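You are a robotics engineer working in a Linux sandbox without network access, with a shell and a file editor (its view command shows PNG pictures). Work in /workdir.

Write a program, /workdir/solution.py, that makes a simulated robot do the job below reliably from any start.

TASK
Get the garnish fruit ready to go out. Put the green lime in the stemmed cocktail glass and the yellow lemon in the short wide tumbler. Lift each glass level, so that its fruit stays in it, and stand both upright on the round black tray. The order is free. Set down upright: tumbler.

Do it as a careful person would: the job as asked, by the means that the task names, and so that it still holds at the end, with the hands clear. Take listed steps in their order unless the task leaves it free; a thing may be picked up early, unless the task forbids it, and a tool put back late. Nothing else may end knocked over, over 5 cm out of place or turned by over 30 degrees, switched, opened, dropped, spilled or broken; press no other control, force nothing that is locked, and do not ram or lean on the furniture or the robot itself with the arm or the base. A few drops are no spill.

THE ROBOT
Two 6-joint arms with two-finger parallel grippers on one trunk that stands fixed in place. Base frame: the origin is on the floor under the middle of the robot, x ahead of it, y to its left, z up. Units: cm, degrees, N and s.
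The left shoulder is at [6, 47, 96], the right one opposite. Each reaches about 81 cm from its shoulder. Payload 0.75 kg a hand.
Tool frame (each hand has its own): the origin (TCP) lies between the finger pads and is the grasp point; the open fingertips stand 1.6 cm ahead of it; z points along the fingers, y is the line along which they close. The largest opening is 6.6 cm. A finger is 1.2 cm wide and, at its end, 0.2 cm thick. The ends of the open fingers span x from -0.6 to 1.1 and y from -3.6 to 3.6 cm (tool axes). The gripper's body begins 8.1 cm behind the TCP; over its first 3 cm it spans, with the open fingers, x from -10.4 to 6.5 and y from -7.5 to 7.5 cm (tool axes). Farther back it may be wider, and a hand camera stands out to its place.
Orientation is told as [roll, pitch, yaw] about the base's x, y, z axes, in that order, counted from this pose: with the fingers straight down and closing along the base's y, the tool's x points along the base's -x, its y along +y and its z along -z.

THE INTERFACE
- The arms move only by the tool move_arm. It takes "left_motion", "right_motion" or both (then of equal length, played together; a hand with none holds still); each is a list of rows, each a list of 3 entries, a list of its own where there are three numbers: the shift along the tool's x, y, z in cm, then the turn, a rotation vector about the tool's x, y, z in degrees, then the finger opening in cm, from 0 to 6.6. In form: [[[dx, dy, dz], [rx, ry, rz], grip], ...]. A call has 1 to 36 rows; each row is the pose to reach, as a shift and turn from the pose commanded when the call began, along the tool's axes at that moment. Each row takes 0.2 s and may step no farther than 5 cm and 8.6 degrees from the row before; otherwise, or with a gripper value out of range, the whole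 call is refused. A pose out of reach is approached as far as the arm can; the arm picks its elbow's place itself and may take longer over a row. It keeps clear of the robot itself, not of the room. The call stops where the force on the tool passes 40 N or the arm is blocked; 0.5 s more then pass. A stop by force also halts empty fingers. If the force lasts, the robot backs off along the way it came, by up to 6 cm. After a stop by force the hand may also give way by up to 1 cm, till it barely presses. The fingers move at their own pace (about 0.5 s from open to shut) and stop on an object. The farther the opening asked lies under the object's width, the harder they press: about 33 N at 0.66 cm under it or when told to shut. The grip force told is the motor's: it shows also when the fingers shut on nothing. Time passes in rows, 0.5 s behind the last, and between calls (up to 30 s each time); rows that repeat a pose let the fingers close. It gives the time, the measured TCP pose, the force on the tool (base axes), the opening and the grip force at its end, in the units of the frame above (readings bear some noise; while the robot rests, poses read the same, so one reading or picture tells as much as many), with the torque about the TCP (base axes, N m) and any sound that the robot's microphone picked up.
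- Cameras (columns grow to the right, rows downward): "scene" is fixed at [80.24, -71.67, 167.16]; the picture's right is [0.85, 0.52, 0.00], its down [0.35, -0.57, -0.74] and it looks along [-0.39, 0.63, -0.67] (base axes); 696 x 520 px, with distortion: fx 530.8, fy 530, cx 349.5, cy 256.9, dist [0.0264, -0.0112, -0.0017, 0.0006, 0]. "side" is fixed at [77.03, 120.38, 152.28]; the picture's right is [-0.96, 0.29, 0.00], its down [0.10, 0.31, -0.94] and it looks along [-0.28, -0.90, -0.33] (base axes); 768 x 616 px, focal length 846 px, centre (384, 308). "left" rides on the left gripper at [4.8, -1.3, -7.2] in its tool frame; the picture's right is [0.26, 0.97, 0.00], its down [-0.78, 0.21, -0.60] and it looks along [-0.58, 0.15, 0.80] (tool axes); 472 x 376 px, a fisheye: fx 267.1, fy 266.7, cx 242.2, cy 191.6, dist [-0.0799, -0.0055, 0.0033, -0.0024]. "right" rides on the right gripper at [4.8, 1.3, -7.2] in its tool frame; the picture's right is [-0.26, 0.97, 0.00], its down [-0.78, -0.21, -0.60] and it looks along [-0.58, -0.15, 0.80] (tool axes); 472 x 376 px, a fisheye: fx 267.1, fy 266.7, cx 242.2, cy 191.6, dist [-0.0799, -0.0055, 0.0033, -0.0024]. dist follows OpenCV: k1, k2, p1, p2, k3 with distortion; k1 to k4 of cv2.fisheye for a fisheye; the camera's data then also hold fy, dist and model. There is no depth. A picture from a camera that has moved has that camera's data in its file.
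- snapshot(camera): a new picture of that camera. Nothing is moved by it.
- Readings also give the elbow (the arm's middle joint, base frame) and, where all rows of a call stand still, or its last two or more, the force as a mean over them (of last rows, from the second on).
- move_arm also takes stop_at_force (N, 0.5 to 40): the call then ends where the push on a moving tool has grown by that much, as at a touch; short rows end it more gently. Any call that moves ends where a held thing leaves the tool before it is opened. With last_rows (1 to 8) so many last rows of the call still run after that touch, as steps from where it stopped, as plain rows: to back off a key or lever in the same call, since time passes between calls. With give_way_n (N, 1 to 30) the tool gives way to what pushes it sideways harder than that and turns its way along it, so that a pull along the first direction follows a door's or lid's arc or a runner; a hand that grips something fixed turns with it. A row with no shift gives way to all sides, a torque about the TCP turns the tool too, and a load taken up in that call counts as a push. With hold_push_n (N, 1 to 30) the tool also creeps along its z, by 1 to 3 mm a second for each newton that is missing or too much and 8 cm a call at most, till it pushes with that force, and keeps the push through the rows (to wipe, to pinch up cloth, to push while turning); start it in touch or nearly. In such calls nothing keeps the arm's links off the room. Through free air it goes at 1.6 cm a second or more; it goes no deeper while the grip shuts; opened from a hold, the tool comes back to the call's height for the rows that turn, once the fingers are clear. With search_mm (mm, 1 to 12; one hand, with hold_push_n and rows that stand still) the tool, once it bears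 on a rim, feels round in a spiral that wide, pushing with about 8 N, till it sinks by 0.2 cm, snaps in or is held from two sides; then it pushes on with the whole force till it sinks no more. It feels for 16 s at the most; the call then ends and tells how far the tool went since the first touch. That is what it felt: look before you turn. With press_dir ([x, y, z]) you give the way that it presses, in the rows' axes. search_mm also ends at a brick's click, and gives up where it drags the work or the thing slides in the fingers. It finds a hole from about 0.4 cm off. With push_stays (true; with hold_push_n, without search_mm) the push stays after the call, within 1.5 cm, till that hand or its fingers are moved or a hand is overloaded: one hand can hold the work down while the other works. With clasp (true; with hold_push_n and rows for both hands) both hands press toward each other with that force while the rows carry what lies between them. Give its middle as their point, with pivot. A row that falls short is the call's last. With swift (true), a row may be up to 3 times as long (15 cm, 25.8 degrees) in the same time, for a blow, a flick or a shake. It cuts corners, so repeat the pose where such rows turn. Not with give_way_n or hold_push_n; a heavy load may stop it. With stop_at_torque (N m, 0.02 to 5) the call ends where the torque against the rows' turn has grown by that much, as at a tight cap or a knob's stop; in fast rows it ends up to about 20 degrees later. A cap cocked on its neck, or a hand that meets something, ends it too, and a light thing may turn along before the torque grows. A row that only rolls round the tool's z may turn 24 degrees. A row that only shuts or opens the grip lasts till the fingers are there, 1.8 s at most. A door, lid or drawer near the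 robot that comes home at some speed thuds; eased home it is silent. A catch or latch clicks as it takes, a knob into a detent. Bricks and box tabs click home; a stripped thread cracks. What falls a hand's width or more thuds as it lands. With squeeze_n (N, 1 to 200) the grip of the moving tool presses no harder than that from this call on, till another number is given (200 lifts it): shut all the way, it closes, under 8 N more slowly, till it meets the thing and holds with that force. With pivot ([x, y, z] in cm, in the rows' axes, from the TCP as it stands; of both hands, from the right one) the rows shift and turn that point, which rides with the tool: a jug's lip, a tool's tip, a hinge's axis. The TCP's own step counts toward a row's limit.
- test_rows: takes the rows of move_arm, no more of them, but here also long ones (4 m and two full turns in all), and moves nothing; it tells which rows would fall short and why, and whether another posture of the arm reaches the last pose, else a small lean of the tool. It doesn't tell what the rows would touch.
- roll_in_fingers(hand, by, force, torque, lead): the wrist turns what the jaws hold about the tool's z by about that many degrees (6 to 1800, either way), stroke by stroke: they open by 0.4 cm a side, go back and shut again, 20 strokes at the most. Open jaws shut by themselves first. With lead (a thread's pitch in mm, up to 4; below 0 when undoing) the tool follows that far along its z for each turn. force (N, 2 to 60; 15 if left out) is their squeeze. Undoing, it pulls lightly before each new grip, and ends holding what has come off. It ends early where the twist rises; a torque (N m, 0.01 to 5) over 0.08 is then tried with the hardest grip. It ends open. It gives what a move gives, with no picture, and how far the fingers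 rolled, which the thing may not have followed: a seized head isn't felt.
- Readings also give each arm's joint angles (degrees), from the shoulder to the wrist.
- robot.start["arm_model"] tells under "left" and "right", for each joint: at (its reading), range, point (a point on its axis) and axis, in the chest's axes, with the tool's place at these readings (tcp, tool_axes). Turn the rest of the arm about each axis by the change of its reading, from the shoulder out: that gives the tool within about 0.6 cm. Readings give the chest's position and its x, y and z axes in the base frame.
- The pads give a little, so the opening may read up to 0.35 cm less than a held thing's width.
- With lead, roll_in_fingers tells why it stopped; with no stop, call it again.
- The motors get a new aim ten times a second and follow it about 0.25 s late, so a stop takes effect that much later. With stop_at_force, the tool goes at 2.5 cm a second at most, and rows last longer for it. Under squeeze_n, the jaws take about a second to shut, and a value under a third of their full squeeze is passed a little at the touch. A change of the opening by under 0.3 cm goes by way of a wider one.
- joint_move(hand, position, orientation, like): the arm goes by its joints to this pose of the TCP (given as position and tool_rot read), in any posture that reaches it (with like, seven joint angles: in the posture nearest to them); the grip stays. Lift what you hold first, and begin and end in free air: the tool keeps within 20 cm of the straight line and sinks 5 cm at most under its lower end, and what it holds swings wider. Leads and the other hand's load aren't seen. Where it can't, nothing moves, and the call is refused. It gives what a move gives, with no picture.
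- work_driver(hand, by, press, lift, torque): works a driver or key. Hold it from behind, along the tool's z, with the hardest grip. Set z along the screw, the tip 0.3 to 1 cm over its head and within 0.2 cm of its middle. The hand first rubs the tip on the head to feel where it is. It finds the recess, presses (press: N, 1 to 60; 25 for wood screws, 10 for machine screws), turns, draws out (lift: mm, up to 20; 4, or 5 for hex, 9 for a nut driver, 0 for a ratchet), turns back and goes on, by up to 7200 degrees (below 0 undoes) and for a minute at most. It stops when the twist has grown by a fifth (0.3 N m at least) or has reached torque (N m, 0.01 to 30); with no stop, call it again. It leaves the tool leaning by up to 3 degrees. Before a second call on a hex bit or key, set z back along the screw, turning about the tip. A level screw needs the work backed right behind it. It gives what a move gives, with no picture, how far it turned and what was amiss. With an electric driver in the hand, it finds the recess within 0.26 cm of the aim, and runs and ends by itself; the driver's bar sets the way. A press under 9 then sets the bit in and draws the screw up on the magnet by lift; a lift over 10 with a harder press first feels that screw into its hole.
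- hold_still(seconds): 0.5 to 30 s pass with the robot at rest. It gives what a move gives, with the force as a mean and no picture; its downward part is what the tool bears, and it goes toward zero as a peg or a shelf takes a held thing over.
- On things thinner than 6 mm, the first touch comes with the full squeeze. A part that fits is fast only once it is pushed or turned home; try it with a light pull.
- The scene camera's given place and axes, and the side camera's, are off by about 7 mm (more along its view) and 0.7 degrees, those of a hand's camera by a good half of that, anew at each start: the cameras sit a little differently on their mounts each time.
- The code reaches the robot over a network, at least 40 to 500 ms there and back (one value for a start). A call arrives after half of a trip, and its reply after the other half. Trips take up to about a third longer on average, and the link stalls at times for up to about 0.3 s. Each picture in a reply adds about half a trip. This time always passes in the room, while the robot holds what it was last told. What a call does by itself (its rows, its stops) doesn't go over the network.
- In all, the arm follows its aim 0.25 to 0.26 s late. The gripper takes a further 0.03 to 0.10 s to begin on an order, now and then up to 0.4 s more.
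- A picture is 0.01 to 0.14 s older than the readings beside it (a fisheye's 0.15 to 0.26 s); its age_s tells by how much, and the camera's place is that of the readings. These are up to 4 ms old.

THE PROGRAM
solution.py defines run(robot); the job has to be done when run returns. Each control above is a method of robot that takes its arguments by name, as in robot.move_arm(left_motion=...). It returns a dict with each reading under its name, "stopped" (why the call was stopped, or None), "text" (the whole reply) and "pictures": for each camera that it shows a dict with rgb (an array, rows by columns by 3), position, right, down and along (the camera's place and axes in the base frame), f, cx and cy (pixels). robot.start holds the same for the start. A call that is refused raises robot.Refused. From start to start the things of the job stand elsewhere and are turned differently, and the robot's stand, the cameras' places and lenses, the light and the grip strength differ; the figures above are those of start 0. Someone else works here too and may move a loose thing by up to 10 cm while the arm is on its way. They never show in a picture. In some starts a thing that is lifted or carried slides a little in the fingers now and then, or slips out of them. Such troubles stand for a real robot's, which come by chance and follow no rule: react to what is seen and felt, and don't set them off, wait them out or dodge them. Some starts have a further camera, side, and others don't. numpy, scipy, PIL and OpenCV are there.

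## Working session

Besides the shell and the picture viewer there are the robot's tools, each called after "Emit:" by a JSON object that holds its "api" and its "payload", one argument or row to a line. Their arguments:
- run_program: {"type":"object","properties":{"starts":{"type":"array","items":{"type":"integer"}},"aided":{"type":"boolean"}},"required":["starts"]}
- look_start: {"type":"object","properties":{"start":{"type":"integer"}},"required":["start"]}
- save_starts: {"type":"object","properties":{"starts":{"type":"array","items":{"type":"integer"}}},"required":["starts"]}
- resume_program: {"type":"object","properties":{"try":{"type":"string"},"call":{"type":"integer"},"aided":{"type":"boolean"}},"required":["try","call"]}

Start 0 reads:
time_s: 0.0
left_position: [30.07, 47.0, 115.85]
left_tool_rot: [-0.1, 0.3, -0.2]
left_wrist_force: [0.3, 1.0, 0.2]
left_torque: [0.03, 0.0, 0.01]
left_width: 6.6
left_finger_force: 0.1
left_joint angles: [-0.1, -19.2, 0.0, 90.7, 0.1, 108.9, -0.3]
left_elbow: [1.69, 46.99, 126.31]
right_position: [30.05, -47.04, 115.86]
right_tool_rot: [-0.1, 0.3, 0.0]
right_wrist_force: [0.0, 0.5, -0.2]
right_torque: [0.0, -0.05, -0.01]
right_width: 6.6
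right_finger_force: 0.0
right_joint angles: [0.0, -19.3, 0.0, 90.7, -0.1, 108.9, 0.0]
right_elbow: [1.68, -47.0, 126.29]
chest position: [-0.01, 0.0, 96.01]
chest axes: [[1.0, 0.0, 0.0], [0.0, 1.0, 0.0], [0.0, 0.0, 1.0]]
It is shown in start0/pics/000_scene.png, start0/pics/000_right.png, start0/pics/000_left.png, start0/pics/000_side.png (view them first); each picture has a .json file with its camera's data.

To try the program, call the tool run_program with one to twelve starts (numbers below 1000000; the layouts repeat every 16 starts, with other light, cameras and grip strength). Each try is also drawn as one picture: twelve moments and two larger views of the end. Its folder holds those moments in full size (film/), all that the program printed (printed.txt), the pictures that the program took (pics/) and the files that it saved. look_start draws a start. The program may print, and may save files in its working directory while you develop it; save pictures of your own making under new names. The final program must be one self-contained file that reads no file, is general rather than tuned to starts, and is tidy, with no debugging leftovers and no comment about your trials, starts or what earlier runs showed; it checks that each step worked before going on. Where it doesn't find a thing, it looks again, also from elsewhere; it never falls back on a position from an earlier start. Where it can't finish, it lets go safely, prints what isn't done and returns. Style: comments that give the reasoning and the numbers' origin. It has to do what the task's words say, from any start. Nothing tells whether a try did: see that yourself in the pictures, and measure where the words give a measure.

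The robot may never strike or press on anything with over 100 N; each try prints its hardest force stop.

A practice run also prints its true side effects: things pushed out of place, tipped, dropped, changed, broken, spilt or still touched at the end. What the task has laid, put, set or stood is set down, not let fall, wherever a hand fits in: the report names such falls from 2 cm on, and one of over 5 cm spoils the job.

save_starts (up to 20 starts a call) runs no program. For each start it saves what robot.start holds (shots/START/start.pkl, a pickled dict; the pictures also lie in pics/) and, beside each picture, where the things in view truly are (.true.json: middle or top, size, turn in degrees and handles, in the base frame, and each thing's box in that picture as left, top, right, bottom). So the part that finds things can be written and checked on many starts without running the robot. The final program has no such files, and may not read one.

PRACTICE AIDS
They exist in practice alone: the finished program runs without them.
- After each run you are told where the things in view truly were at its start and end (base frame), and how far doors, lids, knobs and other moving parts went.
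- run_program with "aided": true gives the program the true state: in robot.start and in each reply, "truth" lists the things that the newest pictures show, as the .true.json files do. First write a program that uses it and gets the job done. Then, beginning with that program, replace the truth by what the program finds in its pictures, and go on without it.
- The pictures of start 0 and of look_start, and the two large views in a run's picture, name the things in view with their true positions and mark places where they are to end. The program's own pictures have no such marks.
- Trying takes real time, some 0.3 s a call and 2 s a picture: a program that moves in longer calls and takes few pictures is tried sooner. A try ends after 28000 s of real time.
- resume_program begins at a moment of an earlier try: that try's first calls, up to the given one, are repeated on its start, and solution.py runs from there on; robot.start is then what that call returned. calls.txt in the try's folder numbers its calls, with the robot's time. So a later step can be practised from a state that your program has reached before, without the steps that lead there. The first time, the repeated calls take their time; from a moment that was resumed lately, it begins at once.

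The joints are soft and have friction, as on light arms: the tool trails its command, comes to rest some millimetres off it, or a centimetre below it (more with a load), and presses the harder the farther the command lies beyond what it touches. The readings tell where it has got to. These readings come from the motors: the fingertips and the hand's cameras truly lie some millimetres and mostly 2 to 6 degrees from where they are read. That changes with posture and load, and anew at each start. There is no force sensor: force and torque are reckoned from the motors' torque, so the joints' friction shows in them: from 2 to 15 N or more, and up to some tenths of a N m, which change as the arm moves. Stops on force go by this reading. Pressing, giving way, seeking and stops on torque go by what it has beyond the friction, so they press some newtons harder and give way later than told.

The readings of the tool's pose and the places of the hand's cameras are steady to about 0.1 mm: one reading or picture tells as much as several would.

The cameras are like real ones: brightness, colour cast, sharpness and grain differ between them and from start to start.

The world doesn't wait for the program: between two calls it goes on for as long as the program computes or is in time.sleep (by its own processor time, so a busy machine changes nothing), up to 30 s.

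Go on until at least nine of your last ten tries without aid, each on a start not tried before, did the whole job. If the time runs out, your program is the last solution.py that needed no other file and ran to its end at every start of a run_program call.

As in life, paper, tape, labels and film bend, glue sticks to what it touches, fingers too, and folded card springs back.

```bash
cd /workdir; ls -laR . | head -60; cat start0/pics/*.json; nproc; free -g; python3 -c "import cv2, scipy, numpy; print(cv2.__version__, scipy.__version__, numpy.__version__)"; pip list 2>/dev/null
```

```text
.:
total 16
drwxr-xr-x  4 agent agent 4096 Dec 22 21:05 .
drwxr-xr-x 22 root  root  4096 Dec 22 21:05 ..
drwxr-xr-x  2 agent agent 4096 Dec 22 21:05 pics
drwxr-xr-x  3 agent agent 4096 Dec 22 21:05 start0

./pics:
total 8
drwxr-xr-x 2 agent agent 4096 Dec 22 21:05 .
drwxr-xr-x 4 agent agent 4096 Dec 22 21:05 ..

./start0:
total 12
drwxr-xr-x 3 agent agent 4096 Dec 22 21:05 .
drwxr-xr-x 4 agent agent 4096 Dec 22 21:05 ..
drwxr-xr-x 2 agent agent 4096 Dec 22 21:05 pics

./start0/pics:
total 1528
drwxr-xr-x 2 agent agent   4096 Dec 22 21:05 .
drwxr-xr-x 3 agent agent   4096 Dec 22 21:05 ..
-rw-r--r-- 1 agent agent    273 Jan  1  1970 000_left.json
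-rw-r--r-- 1 agent agent 240301 Jan  1  1970 000_left.png
-rw-r--r-- 1 agent agent    277 Jan  1  1970 000_right.json
-rw-r--r-- 1 agent agent 232803 Jan  1  1970 000_right.png
-rw-r--r-- 1 agent agent    275 Jan  1  1970 000_scene.json
-rw-r--r-- 1 agent agent 503482 Jan  1  1970 000_scene.png
-rw-r--r-- 1 agent agent    195 Jan  1  1970 000_side.json
-rw-r--r-- 1 agent agent 561061 Jan  1  1970 000_side.png
{"position": [25.25, 45.7, 123.16], "right": [-0.2543, 0.9671, -0.0001], "down": [0.7792, 0.205, 0.5923], "along": [0.5728, 0.1505, -0.8057], "f": 267.1, "cx": 242.2, "cy": 191.6, "fy": 266.7, "dist": [-0.0799, -0.0055, 0.0033, -0.0024], "model": "fisheye", "age_s": 0.187}{"position": [25.22, -45.81, 123.18], "right": [0.2554, 0.9668, -0.0027], "down": [0.7793, -0.2041, 0.5924], "along": [0.5722, -0.1534, -0.8056], "f": 267.1, "cx": 242.2, "cy": 191.6, "fy": 266.7, "dist": [-0.0799, -0.0055, 0.0033, -0.0024], "model": "fisheye", "age_s": 0.188}{"position": [80.24, -71.67, 167.16], "right": [0.8516, 0.5242, 0.0], "down": [0.3501, -0.5688, -0.7443], "along": [-0.3901, 0.6338, -0.6679], "f": 530.8, "cx": 349.5, "cy": 256.9, "fy": 530.0, "dist": [0.0264, -0.0112, -0.0017, 0.0006, 0], "model": "radial", "age_s": 0.024}{"position": [77.03, 120.38, 152.28], "right": [-0.9564, 0.2921, 0.0], "down": [0.0956, 0.3129, -0.945], "along": [-0.276, -0.9038, -0.3272], "f": 846.2, "cx": 384.0, "cy": 308.0, "age_s": 0.022}2
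               total        used        free      shared  buff/cache   available
Mem:               3           0           3           0           0           3
Swap:              0           0           0
4.12.0 1.16.1 2.3.5
```

View /workdir/start0/pics/000_scene.png

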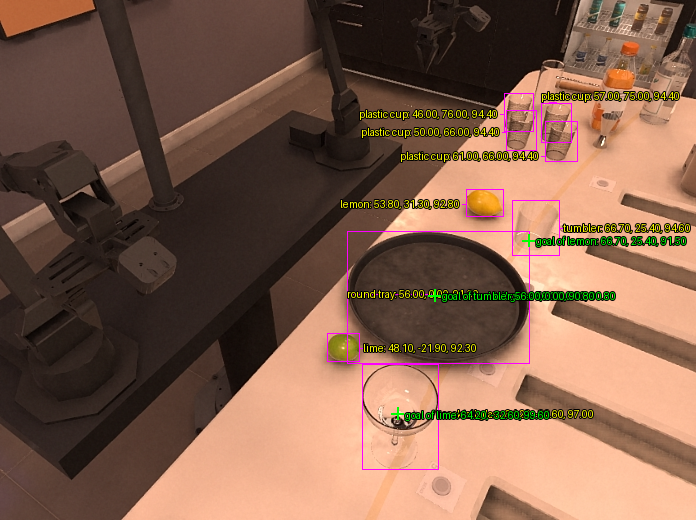

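View /workdir/start0/pics/000_right.png

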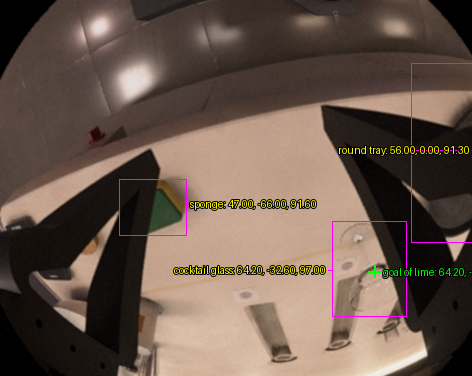

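View /workdir/start0/pics/000_left.png

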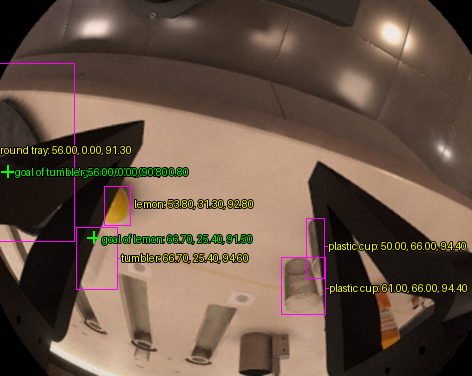

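View /workdir/start0/pics/000_side.png

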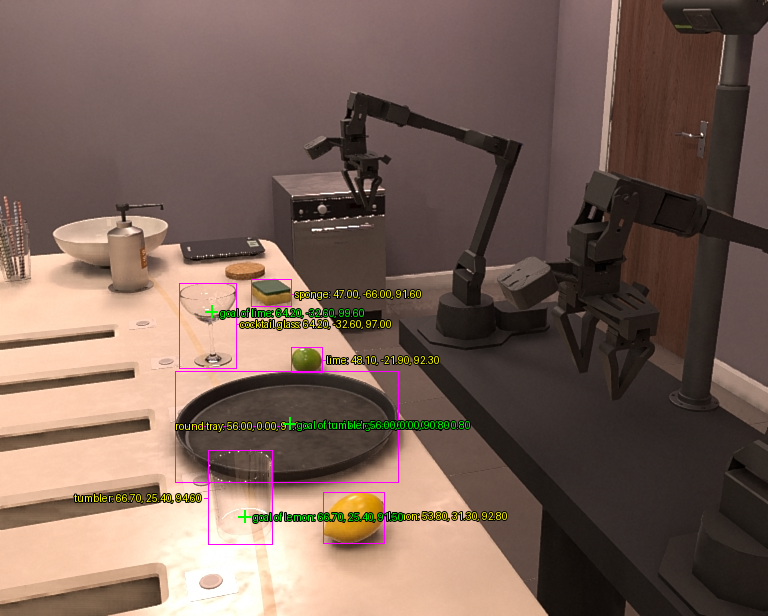

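Emit:
{"api": "save_starts", "payload": {
  "starts": [0,1,2,3,4,5,6,7,8,9,10,11,12,13,14,15]
}}

```text
shots/0: start.pkl, pics/000_scene.true.json, pics/000_right.true.json, pics/000_left.true.json, pics/000_side.true.json
shots/1: start.pkl, pics/000_scene.true.json, pics/000_right.true.json, pics/000_left.true.json, pics/000_side.true.json
shots/2: start.pkl, pics/000_scene.true.json, pics/000_right.true.json, pics/000_left.true.json, pics/000_side.true.json
shots/3: start.pkl, pics/000_scene.true.json, pics/000_right.true.json, pics/000_left.true.json, pics/000_side.true.json
shots/4: start.pkl, pics/000_scene.true.json, pics/000_right.true.json, pics/000_left.true.json, pics/000_side.true.json
shots/5: start.pkl, pics/000_scene.true.json, pics/000_right.true.json, pics/000_left.true.json, pics/000_side.true.json
shots/6: start.pkl, pics/000_scene.true.json, pics/000_right.true.json, pics/000_left.true.json, pics/000_side.true.json
shots/7: start.pkl, pics/000_scene.true.json, pics/000_right.true.json, pics/000_left.true.json, pics/000_side.true.json
shots/8: start.pkl, pics/000_scene.true.json, pics/000_right.true.json, pics/000_left.true.json, pics/000_side.true.json
shots/9: start.pkl, pics/000_scene.true.json, pics/000_right.true.json, pics/000_left.true.json, pics/000_side.true.json
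shots/10: start.pkl, pics/000_scene.true.json, pics/000_right.true.json, pics/000_left.true.json, pics/000_side.true.json
shots/11: start.pkl, pics/000_scene.true.json, pics/000_right.true.json, pics/000_left.true.json, pics/000_side.true.json
shots/12: start.pkl, pics/000_scene.true.json, pics/000_right.true.json, pics/000_left.true.json, pics/000_side.true.json
shots/13: start.pkl, pics/000_scene.true.json, pics/000_right.true.json, pics/000_left.true.json, pics/000_side.true.json
shots/14: start.pkl, pics/000_scene.true.json, pics/000_right.true.json, pics/000_left.true.json, pics/000_side.true.json
shots/15: start.pkl, pics/000_scene.true.json, pics/000_right.true.json, pics/000_left.true.json, pics/000_side.true.json
```

```bash
cd /workdir; ls shots/0/pics; cat shots/0/pics/000_scene.true.json; echo; python3 -c "
import pickle
s=pickle.load(open('shots/0/start.pkl','rb'))
for k,v in s.items():
    if k=='pictures':
        for c,p in v.items(): print(c,{a:(b if a!='rgb' else b.shape) for a,b in p.items()})
    else: print(k,v)
"
```

```text
000_left.json
000_left.png
000_left.true.json
000_right.json
000_right.png
000_right.true.json
000_scene.json
000_scene.png
000_scene.true.json
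000_side.json
000_side.png
000_side.true.json
{"time_s": 0.0, "things": [{"name": "lime", "centre": [48.1, -21.9, 92.3], "size": [5.9, 4.8, 4.6], "yaw": 10.0, "tilt": 0, "foot_top_z": [90.0, 94.6], "box": [327, 333, 359, 361]}, {"name": "cocktail glass", "centre": [64.2, -32.6, 97.0], "size": [10.3, 10.0, 14.0], "yaw": 32.0, "tilt": 0, "foot_top_z": [90.0, 104.0], "handles": [[64.2, -32.6, 95.2]], "box": [362, 364, 438, 469]}, {"name": "lemon", "centre": [53.8, 31.3, 92.8], "size": [8.4, 5.8, 5.7], "yaw": -168.0, "tilt": 0, "foot_top_z": [90.0, 95.7], "box": [466, 189, 503, 216]}, {"name": "tumbler", "centre": [66.7, 25.4, 94.6], "size": [8.0, 7.8, 9.2], "yaw": 123.0, "tilt": 0, "foot_top_z": [90.0, 99.2], "box": [512, 200, 559, 255]}, {"name": "round tray", "centre": [56.0, 0.0, 91.3], "size": [35.0, 35.0, 2.4], "yaw": -90.0, "tilt": 0, "foot_top_z": [90.0, 92.5], "box": [347, 231, 529, 363]}, {"name": "plastic cup", "centre": [50.0, 66.0, 94.4], "size": [6.6, 6.6, 8.8], "yaw": -90.0, "tilt": 0, "foot_top_z": [90.0, 98.8], "box": [506, 110, 536, 150]}, {"name": "sponge", "centre": [47.0, -66.0, 91.6], "corners": [[50.9, -69.8, 90.3], [49.0, -61.0, 90.3], [43.1, -62.2, 90.3], [45.0, -71.0, 92.9]], "top_z": 93.2}, {"name": "plastic cup", "centre": [46.0, 76.0, 94.4], "size": [6.6, 6.6, 8.8], "yaw": 60.0, "tilt": 0, "foot_top_z": [90.0, 98.8], "box": [504, 93, 533, 131]}, {"name": "plastic cup", "centre": [61.0, 66.0, 94.4], "size": [6.6, 6.6, 8.8], "yaw": 10.0, "tilt": 0, "foot_top_z": [90.0, 98.8], "box": [545, 121, 577, 161]}, {"name": "plastic cup", "centre": [57.0, 75.0, 94.4], "size": [6.6, 6.6, 8.8], "yaw": -40.0, "tilt": 0, "foot_top_z": [90.0, 98.8], "box": [541, 103, 571, 142]}]}
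stopped None
text time_s: 0.0
left_position: [30.07, 47.0, 115.85]
left_tool_rot: [-0.1, 0.3, -0.2]
left_wrist_force: [0.3, 1.0, 0.2]
left_torque: [0.03, 0.0, 0.01]
left_width: 6.6
left_finger_force: 0.1
left_joint angles: [-0.1, -19.2, 0.0, 90.7, 0.1, 108.9, -0.3]
left_elbow: [1.69, 46.99, 126.31]
right_position: [30.05, -47.04, 115.86]
right_tool_rot: [-0.1, 0.3, 0.0]
right_wrist_force: [0.0, 0.5, -0.2]
right_torque: [0.0, -0.05, -0.01]
right_width: 6.6
right_finger_force: 0.0
right_joint angles: [0.0, -19.3, 0.0, 90.7, -0.1, 108.9, 0.0]
right_elbow: [1.68, -47.0, 126.29]
chest position: [-0.01, 0.0, 96.01]
chest axes: [[1.0, 0.0, 0.0], [0.0, 1.0, 0.0], [0.0, 0.0, 1.0]]
time_s 0.0
left_position [30.07, 47.0, 115.85]
left_tool_rot [-0.1, 0.3, -0.2]
left_wrist_force [0.3, 1.0, 0.2]
left_torque [0.03, 0.0, 0.01]
left_width 6.6
left_finger_force 0.1
left_joint angles [-0.1, -19.2, 0.0, 90.7, 0.1, 108.9, -0.3]
left_elbow [1.69, 46.99, 126.31]
right_position [30.05, -47.04, 115.86]
right_tool_rot [-0.1, 0.3, 0.0]
right_wrist_force [0.0, 0.5, -0.2]
right_torque [0.0, -0.05, -0.01]
right_width 6.6
right_finger_force 0.0
right_joint angles [0.0, -19.3, 0.0, 90.7, -0.1, 108.9, 0.0]
right_elbow [1.68, -47.0, 126.29]
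chest position [-0.01, 0.0, 96.01]
chest axes [[1.0, 0.0, 0.0], [0.0, 1.0, 0.0], [0.0, 0.0, 1.0]]
scene {'position': array([ 80.24, -71.67, 167.16]), 'right': array([0.8516, 0.5242, 0.    ]), 'down': array([ 0.3501, -0.5688, -0.7443]), 'along': array([-0.3901,  0.6338, -0.6679]), 'f': 530.8, 'cx': 349.5, 'cy': 256.9, 'fy': 530.0, 'dist': array([ 0.0264, -0.0112, -0.0017,  0.0006,  0.    ]), 'model': 'radial', 'age_s': 0.024, 'rgb': (520, 696, 3)}
right {'position': array([ 25.22, -45.81, 123.18]), 'right': array([ 0.2554,  0.9668, -0.0027]), 'down': array([ 0.7793, -0.2041,  0.5924]), 'along': array([ 0.5722, -0.1534, -0.8056]), 'f': 267.1, 'cx': 242.2, 'cy': 191.6, 'fy': 266.7, 'dist': array([-0.0799, -0.0055,  0.0033, -0.0024]), 'model': 'fisheye', 'age_s': 0.188, 'rgb': (376, 472, 3)}
left {'position': array([ 25.25,  45.7 , 123.16]), 'right': array([-2.543e-01,  9.671e-01, -1.000e-04]), 'down': array([0.7792, 0.205 , 0.5923]), 'along': array([ 0.5728,  0.1505, -0.8057]), 'f': 267.1, 'cx': 242.2, 'cy': 191.6, 'fy': 266.7, 'dist': array([-0.0799, -0.0055,  0.0033, -0.0024]), 'model': 'fisheye', 'age_s': 0.187, 'rgb': (376, 472, 3)}
side {'position': array([ 77.03, 120.38, 152.28]), 'right': array([-0.9564,  0.2921,  0.    ]), 'down': array([ 0.0956,  0.3129, -0.945 ]), 'along': array([-0.276 , -0.9038, -0.3272]), 'f': 846.2, 'cx': 384.0, 'cy': 308.0, 'age_s': 0.022, 'rgb': (616, 768, 3)}
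arm_model {'left': {'at': [-0.09, -19.25, 0.0, 90.74, 0.1, 108.86, -0.26], 'range': [[-175.0, 175.0], [-104.0, 70.0], [0.0, 0.0], [2.0, 178.0], [-175.0, 175.0], [-105.0, 126.0], [-175.0, 175.0]], 'point': [[6.0, 47.0, -4.8], [6.0, 47.0, 0.0], [6.0, 47.0, 0.0], [1.73, 46.99, 30.29], [20.7, 47.02, 36.63], [30.18, 47.04, 39.81], [30.12, 47.02, 29.34]], 'axis': [[0.0, 0.0, -1.0], [-0.0015, 1.0, 0.0], [0.0, 0.0, 0.0], [-0.0015, 1.0, 0.0], [-0.9483, -0.0015, -0.3174], [-0.001, 1.0, -0.0016], [0.0062, 0.0016, 1.0]], 'slides': [False, False, False, False, False, False, False], 'tcp': [30.06, 47.0, 19.84], 'tool_axes': [[-1.0, 0.0028, 0.0054], [0.0027, 1.0, -0.0017], [-0.0054, -0.0016, -1.0]]}, 'right': {'at': [0.01, -19.26, 0.0, 90.73, -0.09, 108.91, -0.04], 'range': [[-175.0, 175.0], [-104.0, 70.0], [0.0, 0.0], [2.0, 178.0], [-175.0, 175.0], [-105.0, 126.0], [-175.0, 175.0]], 'point': [[6.0, -47.0, -4.81], [6.0, -47.0, 0.0], [6.0, -47.0, 0.0], [1.73, -47.0, 30.29], [20.69, -47.0, 36.64], [30.17, -47.0, 39.82], [30.1, -47.01, 29.35]], 'axis': [[0.0, 0.0, 1.0], [-0.0002, 1.0, 0.0], [0.0, 0.0, 0.0], [-0.0002, 1.0, 0.0], [0.9482, 0.0002, 0.3178], [0.0003, 1.0, -0.0015], [-0.0067, -0.0015, -1.0]], 'slides': [False, False, False, False, False, False, False], 'tcp': [30.04, -47.03, 19.85], 'tool_axes': [[-1.0, 0.0005, 0.0059], [0.0005, 1.0, -0.0015], [-0.0059, -0.0015, -1.0]]}}
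```

```bash
cd /workdir; python3 -c "
import pickle,json,glob
for i in range(16):
    s=pickle.load(open(f'shots/{i}/start.pkl','rb'))
    print(i,list(s['pictures']),s['pictures']['scene']['position'],s['pictures']['scene']['along'],s['pictures']['scene']['f'],s['pictures']['scene']['rgb'].shape,s['left_position'],s['right_position'],s.get('chest position'))
"
```

```text
0 ['scene', 'right', 'left', 'side'] [ 80.24 -71.67 167.16] [-0.3901  0.6338 -0.6679] 530.8 (520, 696, 3) [30.07, 47.0, 115.85] [30.05, -47.04, 115.86] [-0.01, 0.0, 96.01]
1 ['scene', 'right', 'left', 'side'] [ 12.72  47.01 188.25] [ 0.3439 -0.4807 -0.8066] 487.7 (520, 696, 3) [30.04, 47.01, 115.78] [30.02, -46.98, 115.84] [0.02, -0.0, 95.99]
2 ['scene', 'right', 'left', 'side'] [ 98.05 -44.51 169.71] [-0.612   0.4008 -0.6817] 530.9 (520, 696, 3) [30.04, 47.08, 115.8] [30.06, -47.04, 115.82] [-0.01, -0.01, 96.01]
3 ['scene', 'right', 'left', 'side'] [-11.23 -52.96 170.19] [ 0.5523  0.5441 -0.6317] 622.5 (520, 696, 3) [30.06, 47.03, 115.85] [30.06, -47.0, 115.8] [0.0, 0.02, 95.99]
4 ['scene', 'right', 'left', 'side'] [ 98.59  73.95 201.29] [-0.4875 -0.5617 -0.6685] 698.0 (520, 696, 3) [30.05, 46.98, 115.81] [30.05, -47.03, 115.78] [-0.03, 0.0, 96.01]
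5 ['scene', 'right', 'left', 'side'] [ 81.78 -64.97 174.45] [-0.3916  0.5749 -0.7184] 507.3 (520, 696, 3) [30.05, 47.0, 115.82] [30.03, -47.0, 115.85] [0.0, 0.0, 95.99]
6 ['scene', 'right', 'left', 'side'] [ 43.98  57.   184.79] [-0.1352 -0.5881 -0.7974] 466.2 (520, 696, 3) [30.0, 47.04, 115.79] [30.02, -46.94, 115.85] [0.01, -0.03, 95.98]
7 ['scene', 'right', 'left', 'side'] [ 76.98 -54.67 178.67] [-0.4057  0.5113 -0.7576] 514.9 (520, 696, 3) [30.09, 47.02, 115.77] [30.04, -47.03, 115.8] [-0.01, 0.01, 96.01]
8 ['scene', 'right', 'left', 'side'] [ 70.95 -64.25 167.79] [-0.4148  0.615  -0.6706] 526.5 (520, 696, 3) [30.0, 46.98, 115.78] [30.06, -47.04, 115.84] [-0.0, 0.01, 95.99]
9 ['scene', 'right', 'left', 'side'] [  57.45 -100.88  186.44] [-0.1762  0.7513 -0.636 ] 698.0 (520, 696, 3) [30.05, 47.02, 115.78] [30.05, -47.02, 115.79] [-0.01, 0.02, 95.99]
10 ['scene', 'right', 'left', 'side'] [ 76.21  53.7  185.58] [-0.3016 -0.5636 -0.769 ] 524.3 (520, 696, 3) [30.03, 47.03, 115.75] [30.08, -47.02, 115.81] [0.01, 0.01, 95.99]
11 ['scene', 'right', 'left', 'side'] [ 83.85  29.08 186.1 ] [-0.5359 -0.2896 -0.7931] 529.6 (520, 696, 3) [30.05, 47.03, 115.83] [30.06, -46.99, 115.85] [-0.02, 0.02, 95.98]
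12 ['scene', 'right', 'left', 'side'] [ 62.48 -66.51 173.86] [-0.3049  0.6229 -0.7204] 502.3 (520, 696, 3) [30.03, 47.05, 115.83] [30.05, -47.0, 115.86] [-0.02, 0.01, 96.0]
13 ['scene', 'right', 'left', 'side'] [ 43.94 -56.36 188.69] [-0.0132  0.589  -0.808 ] 488.6 (520, 696, 3) [30.06, 46.99, 115.79] [30.02, -47.02, 115.84] [0.0, -0.01, 96.0]
14 ['scene', 'right', 'left', 'side'] [105.89 -14.45 174.65] [-0.6796  0.106  -0.7259] 565.3 (520, 696, 3) [30.04, 47.04, 115.83] [30.05, -47.04, 115.82] [0.01, -0.01, 95.99]
15 ['scene', 'right', 'left', 'side'] [101.53 -12.37 178.42] [-0.6372  0.1359 -0.7586] 499.5 (520, 696, 3) [30.05, 47.03, 115.84] [30.08, -47.07, 115.84] [-0.01, 0.01, 96.01]
```

```bash
cd /workdir; cat > tools.py <<'E'
import pickle,json,glob,numpy as np,cv2
def truth(i):
    T={}
    out=[]
    for f in glob.glob(f'/workdir/shots/{i}/pics/*.true.json'):
        for t in json.load(open(f))['things']:
            k=(t['name'],tuple(t.get('centre',t.get('top',[]))))
            if k not in T: T[k]=1; out.append(t)
    return out
def start(i): return pickle.load(open(f'/workdir/shots/{i}/start.pkl','rb'))
def sheet(ims,cols,name,scale=1):
    ims=[cv2.resize(i,None,fx=scale,fy=scale,interpolation=cv2.INTER_AREA if scale<1 else cv2.INTER_CUBIC) for i in ims]
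    h=max(i.shape[0] for i in ims);w=max(i.shape[1] for i in ims)
    rows=(len(ims)+cols-1)//cols
    S=np.zeros((rows*h,cols*w,3),np.uint8)
    for k,i in enumerate(ims):
        if i.ndim==2: i=np.dstack([i]*3)
        S[k//cols*h:k//cols*h+i.shape[0],k%cols*w:k%cols*w+i.shape[1]]=i
    cv2.imwrite(name,S[:,:,::-1])
E
mkdir -p v; python3 -c "
from tools import *
for i in range(16):
    print('--',i)
    for t in sorted(truth(i),key=lambda t:t['name']):
        if t['name'] in ('plastic cup','sponge'): print('     ',t['name'],t['centre'],end='')
        else: print('\n  ',t['name'],t['centre'],t.get('size'),t.get('yaw'),t.get('foot_top_z'),t.get('handles',''),end='')
    print()
for k in range(4):
    sheet([start(i)['pictures']['scene']['rgb'] for i in range(4*k,4*k+4)],2,f'v/scene{k}.png')
"
```

```text
-- 0

   cocktail glass [64.2, -32.6, 97.0] [10.3, 10.0, 14.0] 32.0 [90.0, 104.0] [[64.2, -32.6, 95.2]]
   lemon [53.8, 31.3, 92.8] [8.4, 5.8, 5.7] -168.0 [90.0, 95.7] 
   lime [48.1, -21.9, 92.3] [5.9, 4.8, 4.6] 10.0 [90.0, 94.6]       plastic cup [50.0, 66.0, 94.4]      plastic cup [46.0, 76.0, 94.4]      plastic cup [61.0, 66.0, 94.4]      plastic cup [57.0, 75.0, 94.4]
   round tray [56.0, 0.0, 91.3] [35.0, 35.0, 2.4] -90.0 [90.0, 92.5]       sponge [47.0, -66.0, 91.6]
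   tumbler [66.7, 25.4, 94.6] [8.0, 7.8, 9.2] 123.0 [90.0, 99.2] 
-- 1

   cocktail glass [56.9, -26.2, 97.0] [10.3, 10.0, 14.0] -164.0 [90.0, 104.0] [[56.9, -26.2, 95.2]]
   lemon [37.4, 28.9, 92.8] [8.4, 5.8, 5.7] -125.0 [90.0, 95.7] 
   lime [46.0, -32.0, 92.3] [5.9, 4.8, 4.6] -112.0 [90.0, 94.6]       plastic cup [45.0, 71.0, 94.4]      plastic cup [56.0, 71.0, 94.4]      plastic cup [41.0, 81.0, 94.4]
   round tray [48.2, 3.6, 91.2] [35.0, 35.0, 2.4] -87.0 [90.0, 92.4]       sponge [42.0, -61.0, 91.6]
   tumbler [62.1, 28.0, 94.6] [8.0, 7.8, 9.2] -86.0 [90.0, 99.2] 
-- 2

   cocktail glass [51.6, -33.9, 97.0] [10.3, 10.0, 14.0] -154.0 [90.0, 104.0] [[51.6, -33.9, 95.2]]
   lemon [43.9, 25.9, 92.8] [8.4, 5.8, 5.7] -106.0 [90.0, 95.7] 
   lime [39.9, -25.8, 92.3] [5.9, 4.8, 4.6] 13.0 [90.0, 94.6]       plastic cup [45.0, 66.0, 94.4]      plastic cup [41.0, 76.0, 94.4]      plastic cup [56.0, 66.0, 94.4]      plastic cup [52.0, 75.0, 94.4]
   round tray [43.4, -1.8, 91.2] [35.0, 35.0, 2.4] 92.0 [90.0, 92.4]       sponge [42.0, -66.0, 91.6]
   tumbler [59.0, 30.5, 94.6] [8.0, 7.8, 9.2] -67.0 [90.0, 99.2] 
-- 3

   cocktail glass [53.1, -27.0, 97.0] [10.3, 10.0, 14.0] 173.0 [90.0, 104.0] [[53.1, -27.0, 95.2]]
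   lane five send button [62.9, -34.4, 90.2] None None None [[62.9, -34.4, 90.3]]
   lane one send button [65.0, 58.7, 90.2] None None None [[65.0, 58.7, 90.3]]
   lane two send button [62.1, 35.2, 90.2] None None None [[62.1, 35.2, 90.3]]
   lemon [43.6, 37.2, 92.8] [8.4, 5.8, 5.7] -100.0 [90.0, 95.7] 
   lime [39.7, -29.2, 92.3] [5.9, 4.8, 4.6] 128.0 [90.0, 94.6]       plastic cup [40.0, 66.0, 94.4]      plastic cup [51.0, 66.0, 94.4]      plastic cup [36.0, 76.0, 94.4]      plastic cup [47.0, 75.0, 94.4]
   round tray [46.0, 0.0, 91.3] [35.0, 35.0, 2.4] -90.0 [90.0, 92.5]       sponge [37.0, -66.0, 91.6]
   tumbler [49.5, 26.4, 94.6] [8.0, 7.8, 9.2] 162.0 [90.0, 99.2] 
-- 4

   cocktail glass [53.7, -37.8, 97.0] [10.3, 10.0, 14.0] -18.0 [90.0, 104.0] [[53.7, -37.8, 95.2]]
   jigger [60.0, 68.0, 94.4] [4.4, 4.2, 8.8] -90.0 [90.0, 98.8] 
   lane five send button [62.9, -44.4, 90.2] None None None [[62.9, -44.4, 90.3]]
   lane one send button [65.0, 48.7, 90.2] None None None [[65.0, 48.7, 90.3]]
   lemon [40.3, 26.5, 92.8] [8.4, 5.8, 5.7] -53.0 [90.0, 95.7] 
   lid [58.0, 80.0, 112.9] [4.1, 4.1, 1.5] -70.0 [112.1, 113.6] 
   lime [38.5, -38.3, 92.3] [5.9, 4.8, 4.6] 28.0 [90.0, 94.6]       plastic cup [40.0, 56.0, 94.4]      plastic cup [36.0, 66.0, 94.4]      plastic cup [51.0, 56.0, 94.4]      plastic cup [47.0, 65.0, 94.4]
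   round tray [46.0, -10.0, 91.3] [35.0, 35.0, 2.4] -90.0 [90.0, 92.5]       sponge [37.0, -76.0, 91.6]
   tall glass [40.0, 79.0, 97.5] [6.4, 6.2, 15.0] -90.0 [90.0, 105.0] 
   tumbler [52.6, 17.2, 94.6] [8.0, 7.8, 9.2] -44.0 [90.0, 99.2] 
-- 5

   cocktail glass [58.0, -34.9, 97.0] [10.3, 10.0, 14.0] -58.0 [90.0, 104.0] [[58.0, -34.9, 95.2]]
   lemon [52.5, 33.9, 92.8] [8.4, 5.8, 5.7] 69.0 [90.0, 95.7] 
   lime [46.5, -37.4, 92.3] [5.9, 4.8, 4.6] 6.0 [90.0, 94.6]       plastic cup [50.0, 66.0, 94.4]      plastic cup [46.0, 76.0, 94.4]      plastic cup [61.0, 66.0, 94.4]      plastic cup [57.0, 75.0, 94.4]
   round tray [51.3, 1.0, 91.2] [35.0, 35.0, 2.4] -26.0 [90.0, 92.4]       sponge [47.0, -66.0, 91.6]
   tumbler [66.2, 35.1, 94.7] [8.0, 7.8, 9.2] 10.0 [90.0, 99.3] 
-- 6

   cocktail glass [46.6, -31.4, 97.0] [10.3, 10.0, 14.0] -57.0 [90.0, 104.0] [[46.6, -31.4, 95.2]]
   lane five send button [57.9, -39.4, 90.2] None None None [[57.9, -39.4, 90.3]]
   lane one send button [60.0, 53.7, 90.2] None None None [[60.0, 53.7, 90.3]]
   lane six send button [61.3, -62.7, 90.2] None None None [[61.3, -62.7, 90.3]]
   lane two send button [57.1, 30.2, 90.2] None None None [[57.1, 30.2, 90.3]]
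   lemon [35.7, 33.5, 92.8] [8.4, 5.8, 5.7] -144.0 [90.0, 95.7] 
   lime [34.5, -31.6, 92.3] [5.9, 4.8, 4.6] 120.0 [90.0, 94.6]       plastic cup [35.0, 61.0, 94.4]      plastic cup [46.0, 61.0, 94.4]      plastic cup [31.0, 71.0, 94.4]      plastic cup [42.0, 70.0, 94.4]
   round tray [41.0, -5.0, 91.3] [35.0, 35.0, 2.4] -90.0 [90.0, 92.5]       sponge [32.0, -71.0, 91.6]
   tall glass [35.0, 84.0, 97.5] [6.4, 6.2, 15.0] -90.0 [90.0, 105.0] 
   tumbler [41.2, 19.5, 94.6] [8.0, 7.8, 9.2] 61.0 [90.0, 99.2] 
-- 7

   cocktail glass [54.3, -28.0, 97.0] [10.3, 10.0, 14.0] 112.0 [90.0, 104.0] [[54.3, -28.0, 95.2]]
   lemon [37.3, 36.3, 92.8] [8.4, 5.8, 5.7] 27.0 [90.0, 95.7] 
   lime [37.3, -31.1, 92.3] [5.9, 4.8, 4.6] 150.0 [90.0, 94.6]       plastic cup [45.0, 71.0, 94.4]      plastic cup [56.0, 71.0, 94.4]      plastic cup [41.0, 81.0, 94.4]
   round tray [51.0, 5.0, 91.3] [35.0, 35.0, 2.4] -90.0 [90.0, 92.5]       sponge [42.0, -61.0, 91.6]
   tumbler [57.9, 37.3, 94.6] [8.0, 7.8, 9.2] 24.0 [90.0, 99.2] 
-- 8

   coaster [35.0, -82.0, 91.5] [10.0, 10.0, 0.6] -76.0 [91.2, 91.8] 
   coaster [35.0, -82.0, 90.9] [10.0, 10.0, 0.6] -83.0 [90.6, 91.2] 
   cocktail glass [50.1, -29.3, 97.0] [10.3, 10.0, 14.0] 74.0 [90.0, 104.0] [[50.1, -29.3, 95.2]]
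   lane five send button [57.9, -29.4, 90.2] None None None [[57.9, -29.4, 90.3]]
   lane one send button [60.0, 63.7, 90.2] None None None [[60.0, 63.7, 90.3]]
   lane six send button [61.3, -52.7, 90.2] None None None [[61.3, -52.7, 90.3]]
   lane two send button [57.1, 40.2, 90.2] None None None [[57.1, 40.2, 90.3]]
   lemon [29.5, 38.3, 92.8] [8.4, 5.8, 5.7] 13.0 [90.0, 95.7] 
   lime [39.3, -26.4, 92.3] [5.9, 4.8, 4.6] 177.0 [90.0, 94.6]       plastic cup [35.0, 71.0, 94.4]      plastic cup [46.0, 71.0, 94.4]      plastic cup [31.0, 81.0, 94.4]      plastic cup [42.0, 80.0, 94.4]
   round tray [37.3, 1.3, 91.2] [35.0, 35.0, 2.4] -84.0 [90.0, 92.4]       sponge [32.0, -61.0, 91.6]
   tumbler [48.9, 32.5, 94.6] [8.0, 7.8, 9.2] 141.0 [90.0, 99.2] 
-- 9

   cocktail glass [45.5, -34.0, 97.0] [10.3, 10.0, 14.0] 162.0 [90.0, 104.0] [[45.5, -34.0, 95.2]]
   lane five send button [62.9, -34.4, 90.2] None None None [[62.9, -34.4, 90.3]]
   lane one send button [65.0, 58.7, 90.2] None None None [[65.0, 58.7, 90.3]]
   lane two send button [62.1, 35.2, 90.2] None None None [[62.1, 35.2, 90.3]]
   lemon [44.8, 25.9, 92.8] [8.4, 5.8, 5.7] 82.0 [90.0, 95.7] 
   lime [32.5, -37.8, 92.3] [5.9, 4.8, 4.6] -108.0 [90.0, 94.6]       plastic cup [40.0, 66.0, 94.4]      plastic cup [51.0, 66.0, 94.4]      plastic cup [36.0, 76.0, 94.4]      plastic cup [47.0, 75.0, 94.4]
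   round tray [46.0, 0.0, 91.3] [35.0, 35.0, 2.4] -90.0 [90.0, 92.5]       sponge [37.0, -66.0, 91.6]
   tumbler [56.7, 27.1, 94.6] [8.0, 7.8, 9.2] -89.0 [90.0, 99.2] 
-- 10

   cocktail glass [60.8, -35.6, 97.0] [10.3, 10.0, 14.0] 58.0 [90.0, 104.0] [[60.8, -35.6, 95.2]]
   lemon [44.9, 24.4, 92.8] [8.4, 5.8, 5.7] 109.0 [90.0, 95.7] 
   lime [45.0, -27.3, 92.3] [5.9, 4.8, 4.6] 132.0 [90.0, 94.6]       plastic cup [50.0, 66.0, 94.4]      plastic cup [46.0, 76.0, 94.4]      plastic cup [61.0, 66.0, 94.4]      plastic cup [57.0, 75.0, 94.4]
   round tray [56.0, 0.0, 91.3] [35.0, 35.0, 2.4] -90.0 [90.0, 92.5]       sponge [47.0, -66.0, 91.6]
   tumbler [61.5, 26.7, 94.6] [8.0, 7.8, 9.2] -158.0 [90.0, 99.2] 
-- 11

   cocktail glass [47.8, -36.1, 97.0] [10.3, 10.0, 14.0] 17.0 [90.0, 104.0] [[47.8, -36.1, 95.2]]
   lane five send button [62.9, -34.4, 90.2] None None None [[62.9, -34.4, 90.3]]
   lane two send button [62.1, 35.2, 90.2] None None None [[62.1, 35.2, 90.3]]
   lemon [32.8, 33.7, 92.8] [8.4, 5.8, 5.7] -37.0 [90.0, 95.7] 
   lime [30.4, -27.4, 92.3] [5.9, 4.8, 4.6] -24.0 [90.0, 94.6]       plastic cup [40.0, 66.0, 94.4]      plastic cup [51.0, 66.0, 94.4]      plastic cup [36.0, 76.0, 94.4]      plastic cup [47.0, 75.0, 94.4]
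   round tray [46.0, 0.0, 91.3] [35.0, 35.0, 2.4] -90.0 [90.0, 92.5]       sponge [37.0, -66.0, 91.6]
   tumbler [48.0, 33.3, 94.6] [8.0, 7.8, 9.2] 160.0 [90.0, 99.2] 
-- 12

   coaster [35.0, -82.0, 91.5] [10.0, 10.0, 0.6] -76.0 [91.2, 91.8] 
   coaster [35.0, -82.0, 90.9] [10.0, 10.0, 0.6] -83.0 [90.6, 91.2] 
   cocktail glass [49.5, -31.7, 97.0] [10.3, 10.0, 14.0] 61.0 [90.0, 104.0] [[49.5, -31.7, 95.2]]
   lane five send button [57.9, -29.4, 90.2] None None None [[57.9, -29.4, 90.3]]
   lane one send button [60.0, 63.7, 90.2] None None None [[60.0, 63.7, 90.3]]
   lane six send button [61.3, -52.7, 90.2] None None None [[61.3, -52.7, 90.3]]
   lane two send button [57.1, 40.2, 90.2] None None None [[57.1, 40.2, 90.3]]
   lemon [28.2, 39.7, 92.8] [8.4, 5.8, 5.7] 66.0 [90.0, 95.7] 
   lime [33.3, -18.3, 92.3] [5.9, 4.8, 4.6] 75.0 [90.0, 94.6]       plastic cup [35.0, 71.0, 94.4]      plastic cup [46.0, 71.0, 94.4]      plastic cup [31.0, 81.0, 94.4]      plastic cup [42.0, 80.0, 94.4]
   round tray [41.0, 5.0, 91.3] [35.0, 35.0, 2.4] -90.0 [90.0, 92.5]       sponge [32.0, -61.0, 91.6]
   tumbler [50.7, 31.3, 94.6] [8.0, 7.8, 9.2] 142.0 [90.0, 99.2] 
-- 13

   cocktail glass [60.3, -29.2, 97.0] [10.3, 10.0, 14.0] -157.0 [90.0, 104.0] [[60.3, -29.2, 95.2]]
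   lemon [45.3, 33.5, 92.8] [8.4, 5.8, 5.7] -39.0 [90.0, 95.7] 
   lime [46.0, -23.1, 92.3] [5.9, 4.8, 4.6] -29.0 [90.0, 94.6]       plastic cup [45.0, 71.0, 94.4]      plastic cup [56.0, 71.0, 94.4]      plastic cup [41.0, 81.0, 94.4]
   round tray [51.0, 5.0, 91.3] [35.0, 35.0, 2.4] -90.0 [90.0, 92.5]       sponge [42.0, -61.0, 91.6]
   tumbler [60.1, 37.2, 94.6] [8.0, 7.8, 9.2] -167.0 [90.0, 99.2] 
-- 14

   cocktail glass [56.0, -31.7, 97.0] [10.3, 10.0, 14.0] 159.0 [90.0, 104.0] [[56.0, -31.7, 95.2]]
   lane five send button [62.9, -39.4, 90.2] None None None [[62.9, -39.4, 90.3]]
   lane one send button [65.0, 53.7, 90.2] None None None [[65.0, 53.7, 90.3]]
   lane two send button [62.1, 30.2, 90.2] None None None [[62.1, 30.2, 90.3]]
   lemon [39.1, 22.8, 92.8] [8.4, 5.8, 5.7] -115.0 [90.0, 95.7] 
   lime [37.8, -32.2, 92.3] [5.9, 4.8, 4.6] 0.0 [90.0, 94.6]       plastic cup [40.0, 61.0, 94.4]      plastic cup [36.0, 71.0, 94.4]      plastic cup [51.0, 61.0, 94.4]      plastic cup [47.0, 70.0, 94.4]
   round tray [46.0, -5.0, 91.3] [35.0, 35.0, 2.4] -90.0 [90.0, 92.5]       sponge [37.0, -71.0, 91.6]
   tall glass [40.0, 84.0, 97.5] [6.4, 6.2, 15.0] -90.0 [90.0, 105.0] 
   tumbler [51.6, 20.8, 94.6] [8.0, 7.8, 9.2] 176.0 [90.0, 99.2] 
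-- 15

   coaster [40.0, -82.0, 91.5] [10.0, 10.0, 0.6] -76.0 [91.2, 91.8] 
   coaster [40.0, -82.0, 90.9] [10.0, 10.0, 0.6] -83.0 [90.6, 91.2] 
   coaster [40.0, -82.0, 90.3] [10.0, 10.0, 0.6] -90.0 [90.0, 90.6] 
   cocktail glass [55.2, -24.6, 97.0] [10.3, 10.0, 14.0] 70.0 [90.0, 104.0] [[55.2, -24.6, 95.2]]
   lane six send button [66.3, -52.7, 90.2] None None None [[66.3, -52.7, 90.3]]
   lane two send button [62.1, 40.2, 90.2] None None None [[62.1, 40.2, 90.3]]
   lemon [37.5, 29.8, 92.8] [8.4, 5.8, 5.7] 96.0 [90.0, 95.7] 
   lime [33.3, -28.8, 92.3] [5.9, 4.8, 4.6] -10.0 [90.0, 94.6]       plastic cup [40.0, 71.0, 94.4]      plastic cup [51.0, 71.0, 94.4]      plastic cup [36.0, 81.0, 94.4]      plastic cup [47.0, 80.0, 94.4]
   round tray [46.0, 5.0, 91.3] [35.0, 35.0, 2.4] -90.0 [90.0, 92.5]       sponge [37.0, -61.0, 91.6]
   tumbler [53.3, 38.9, 94.6] [8.0, 7.8, 9.2] -35.0 [90.0, 99.2] 
```

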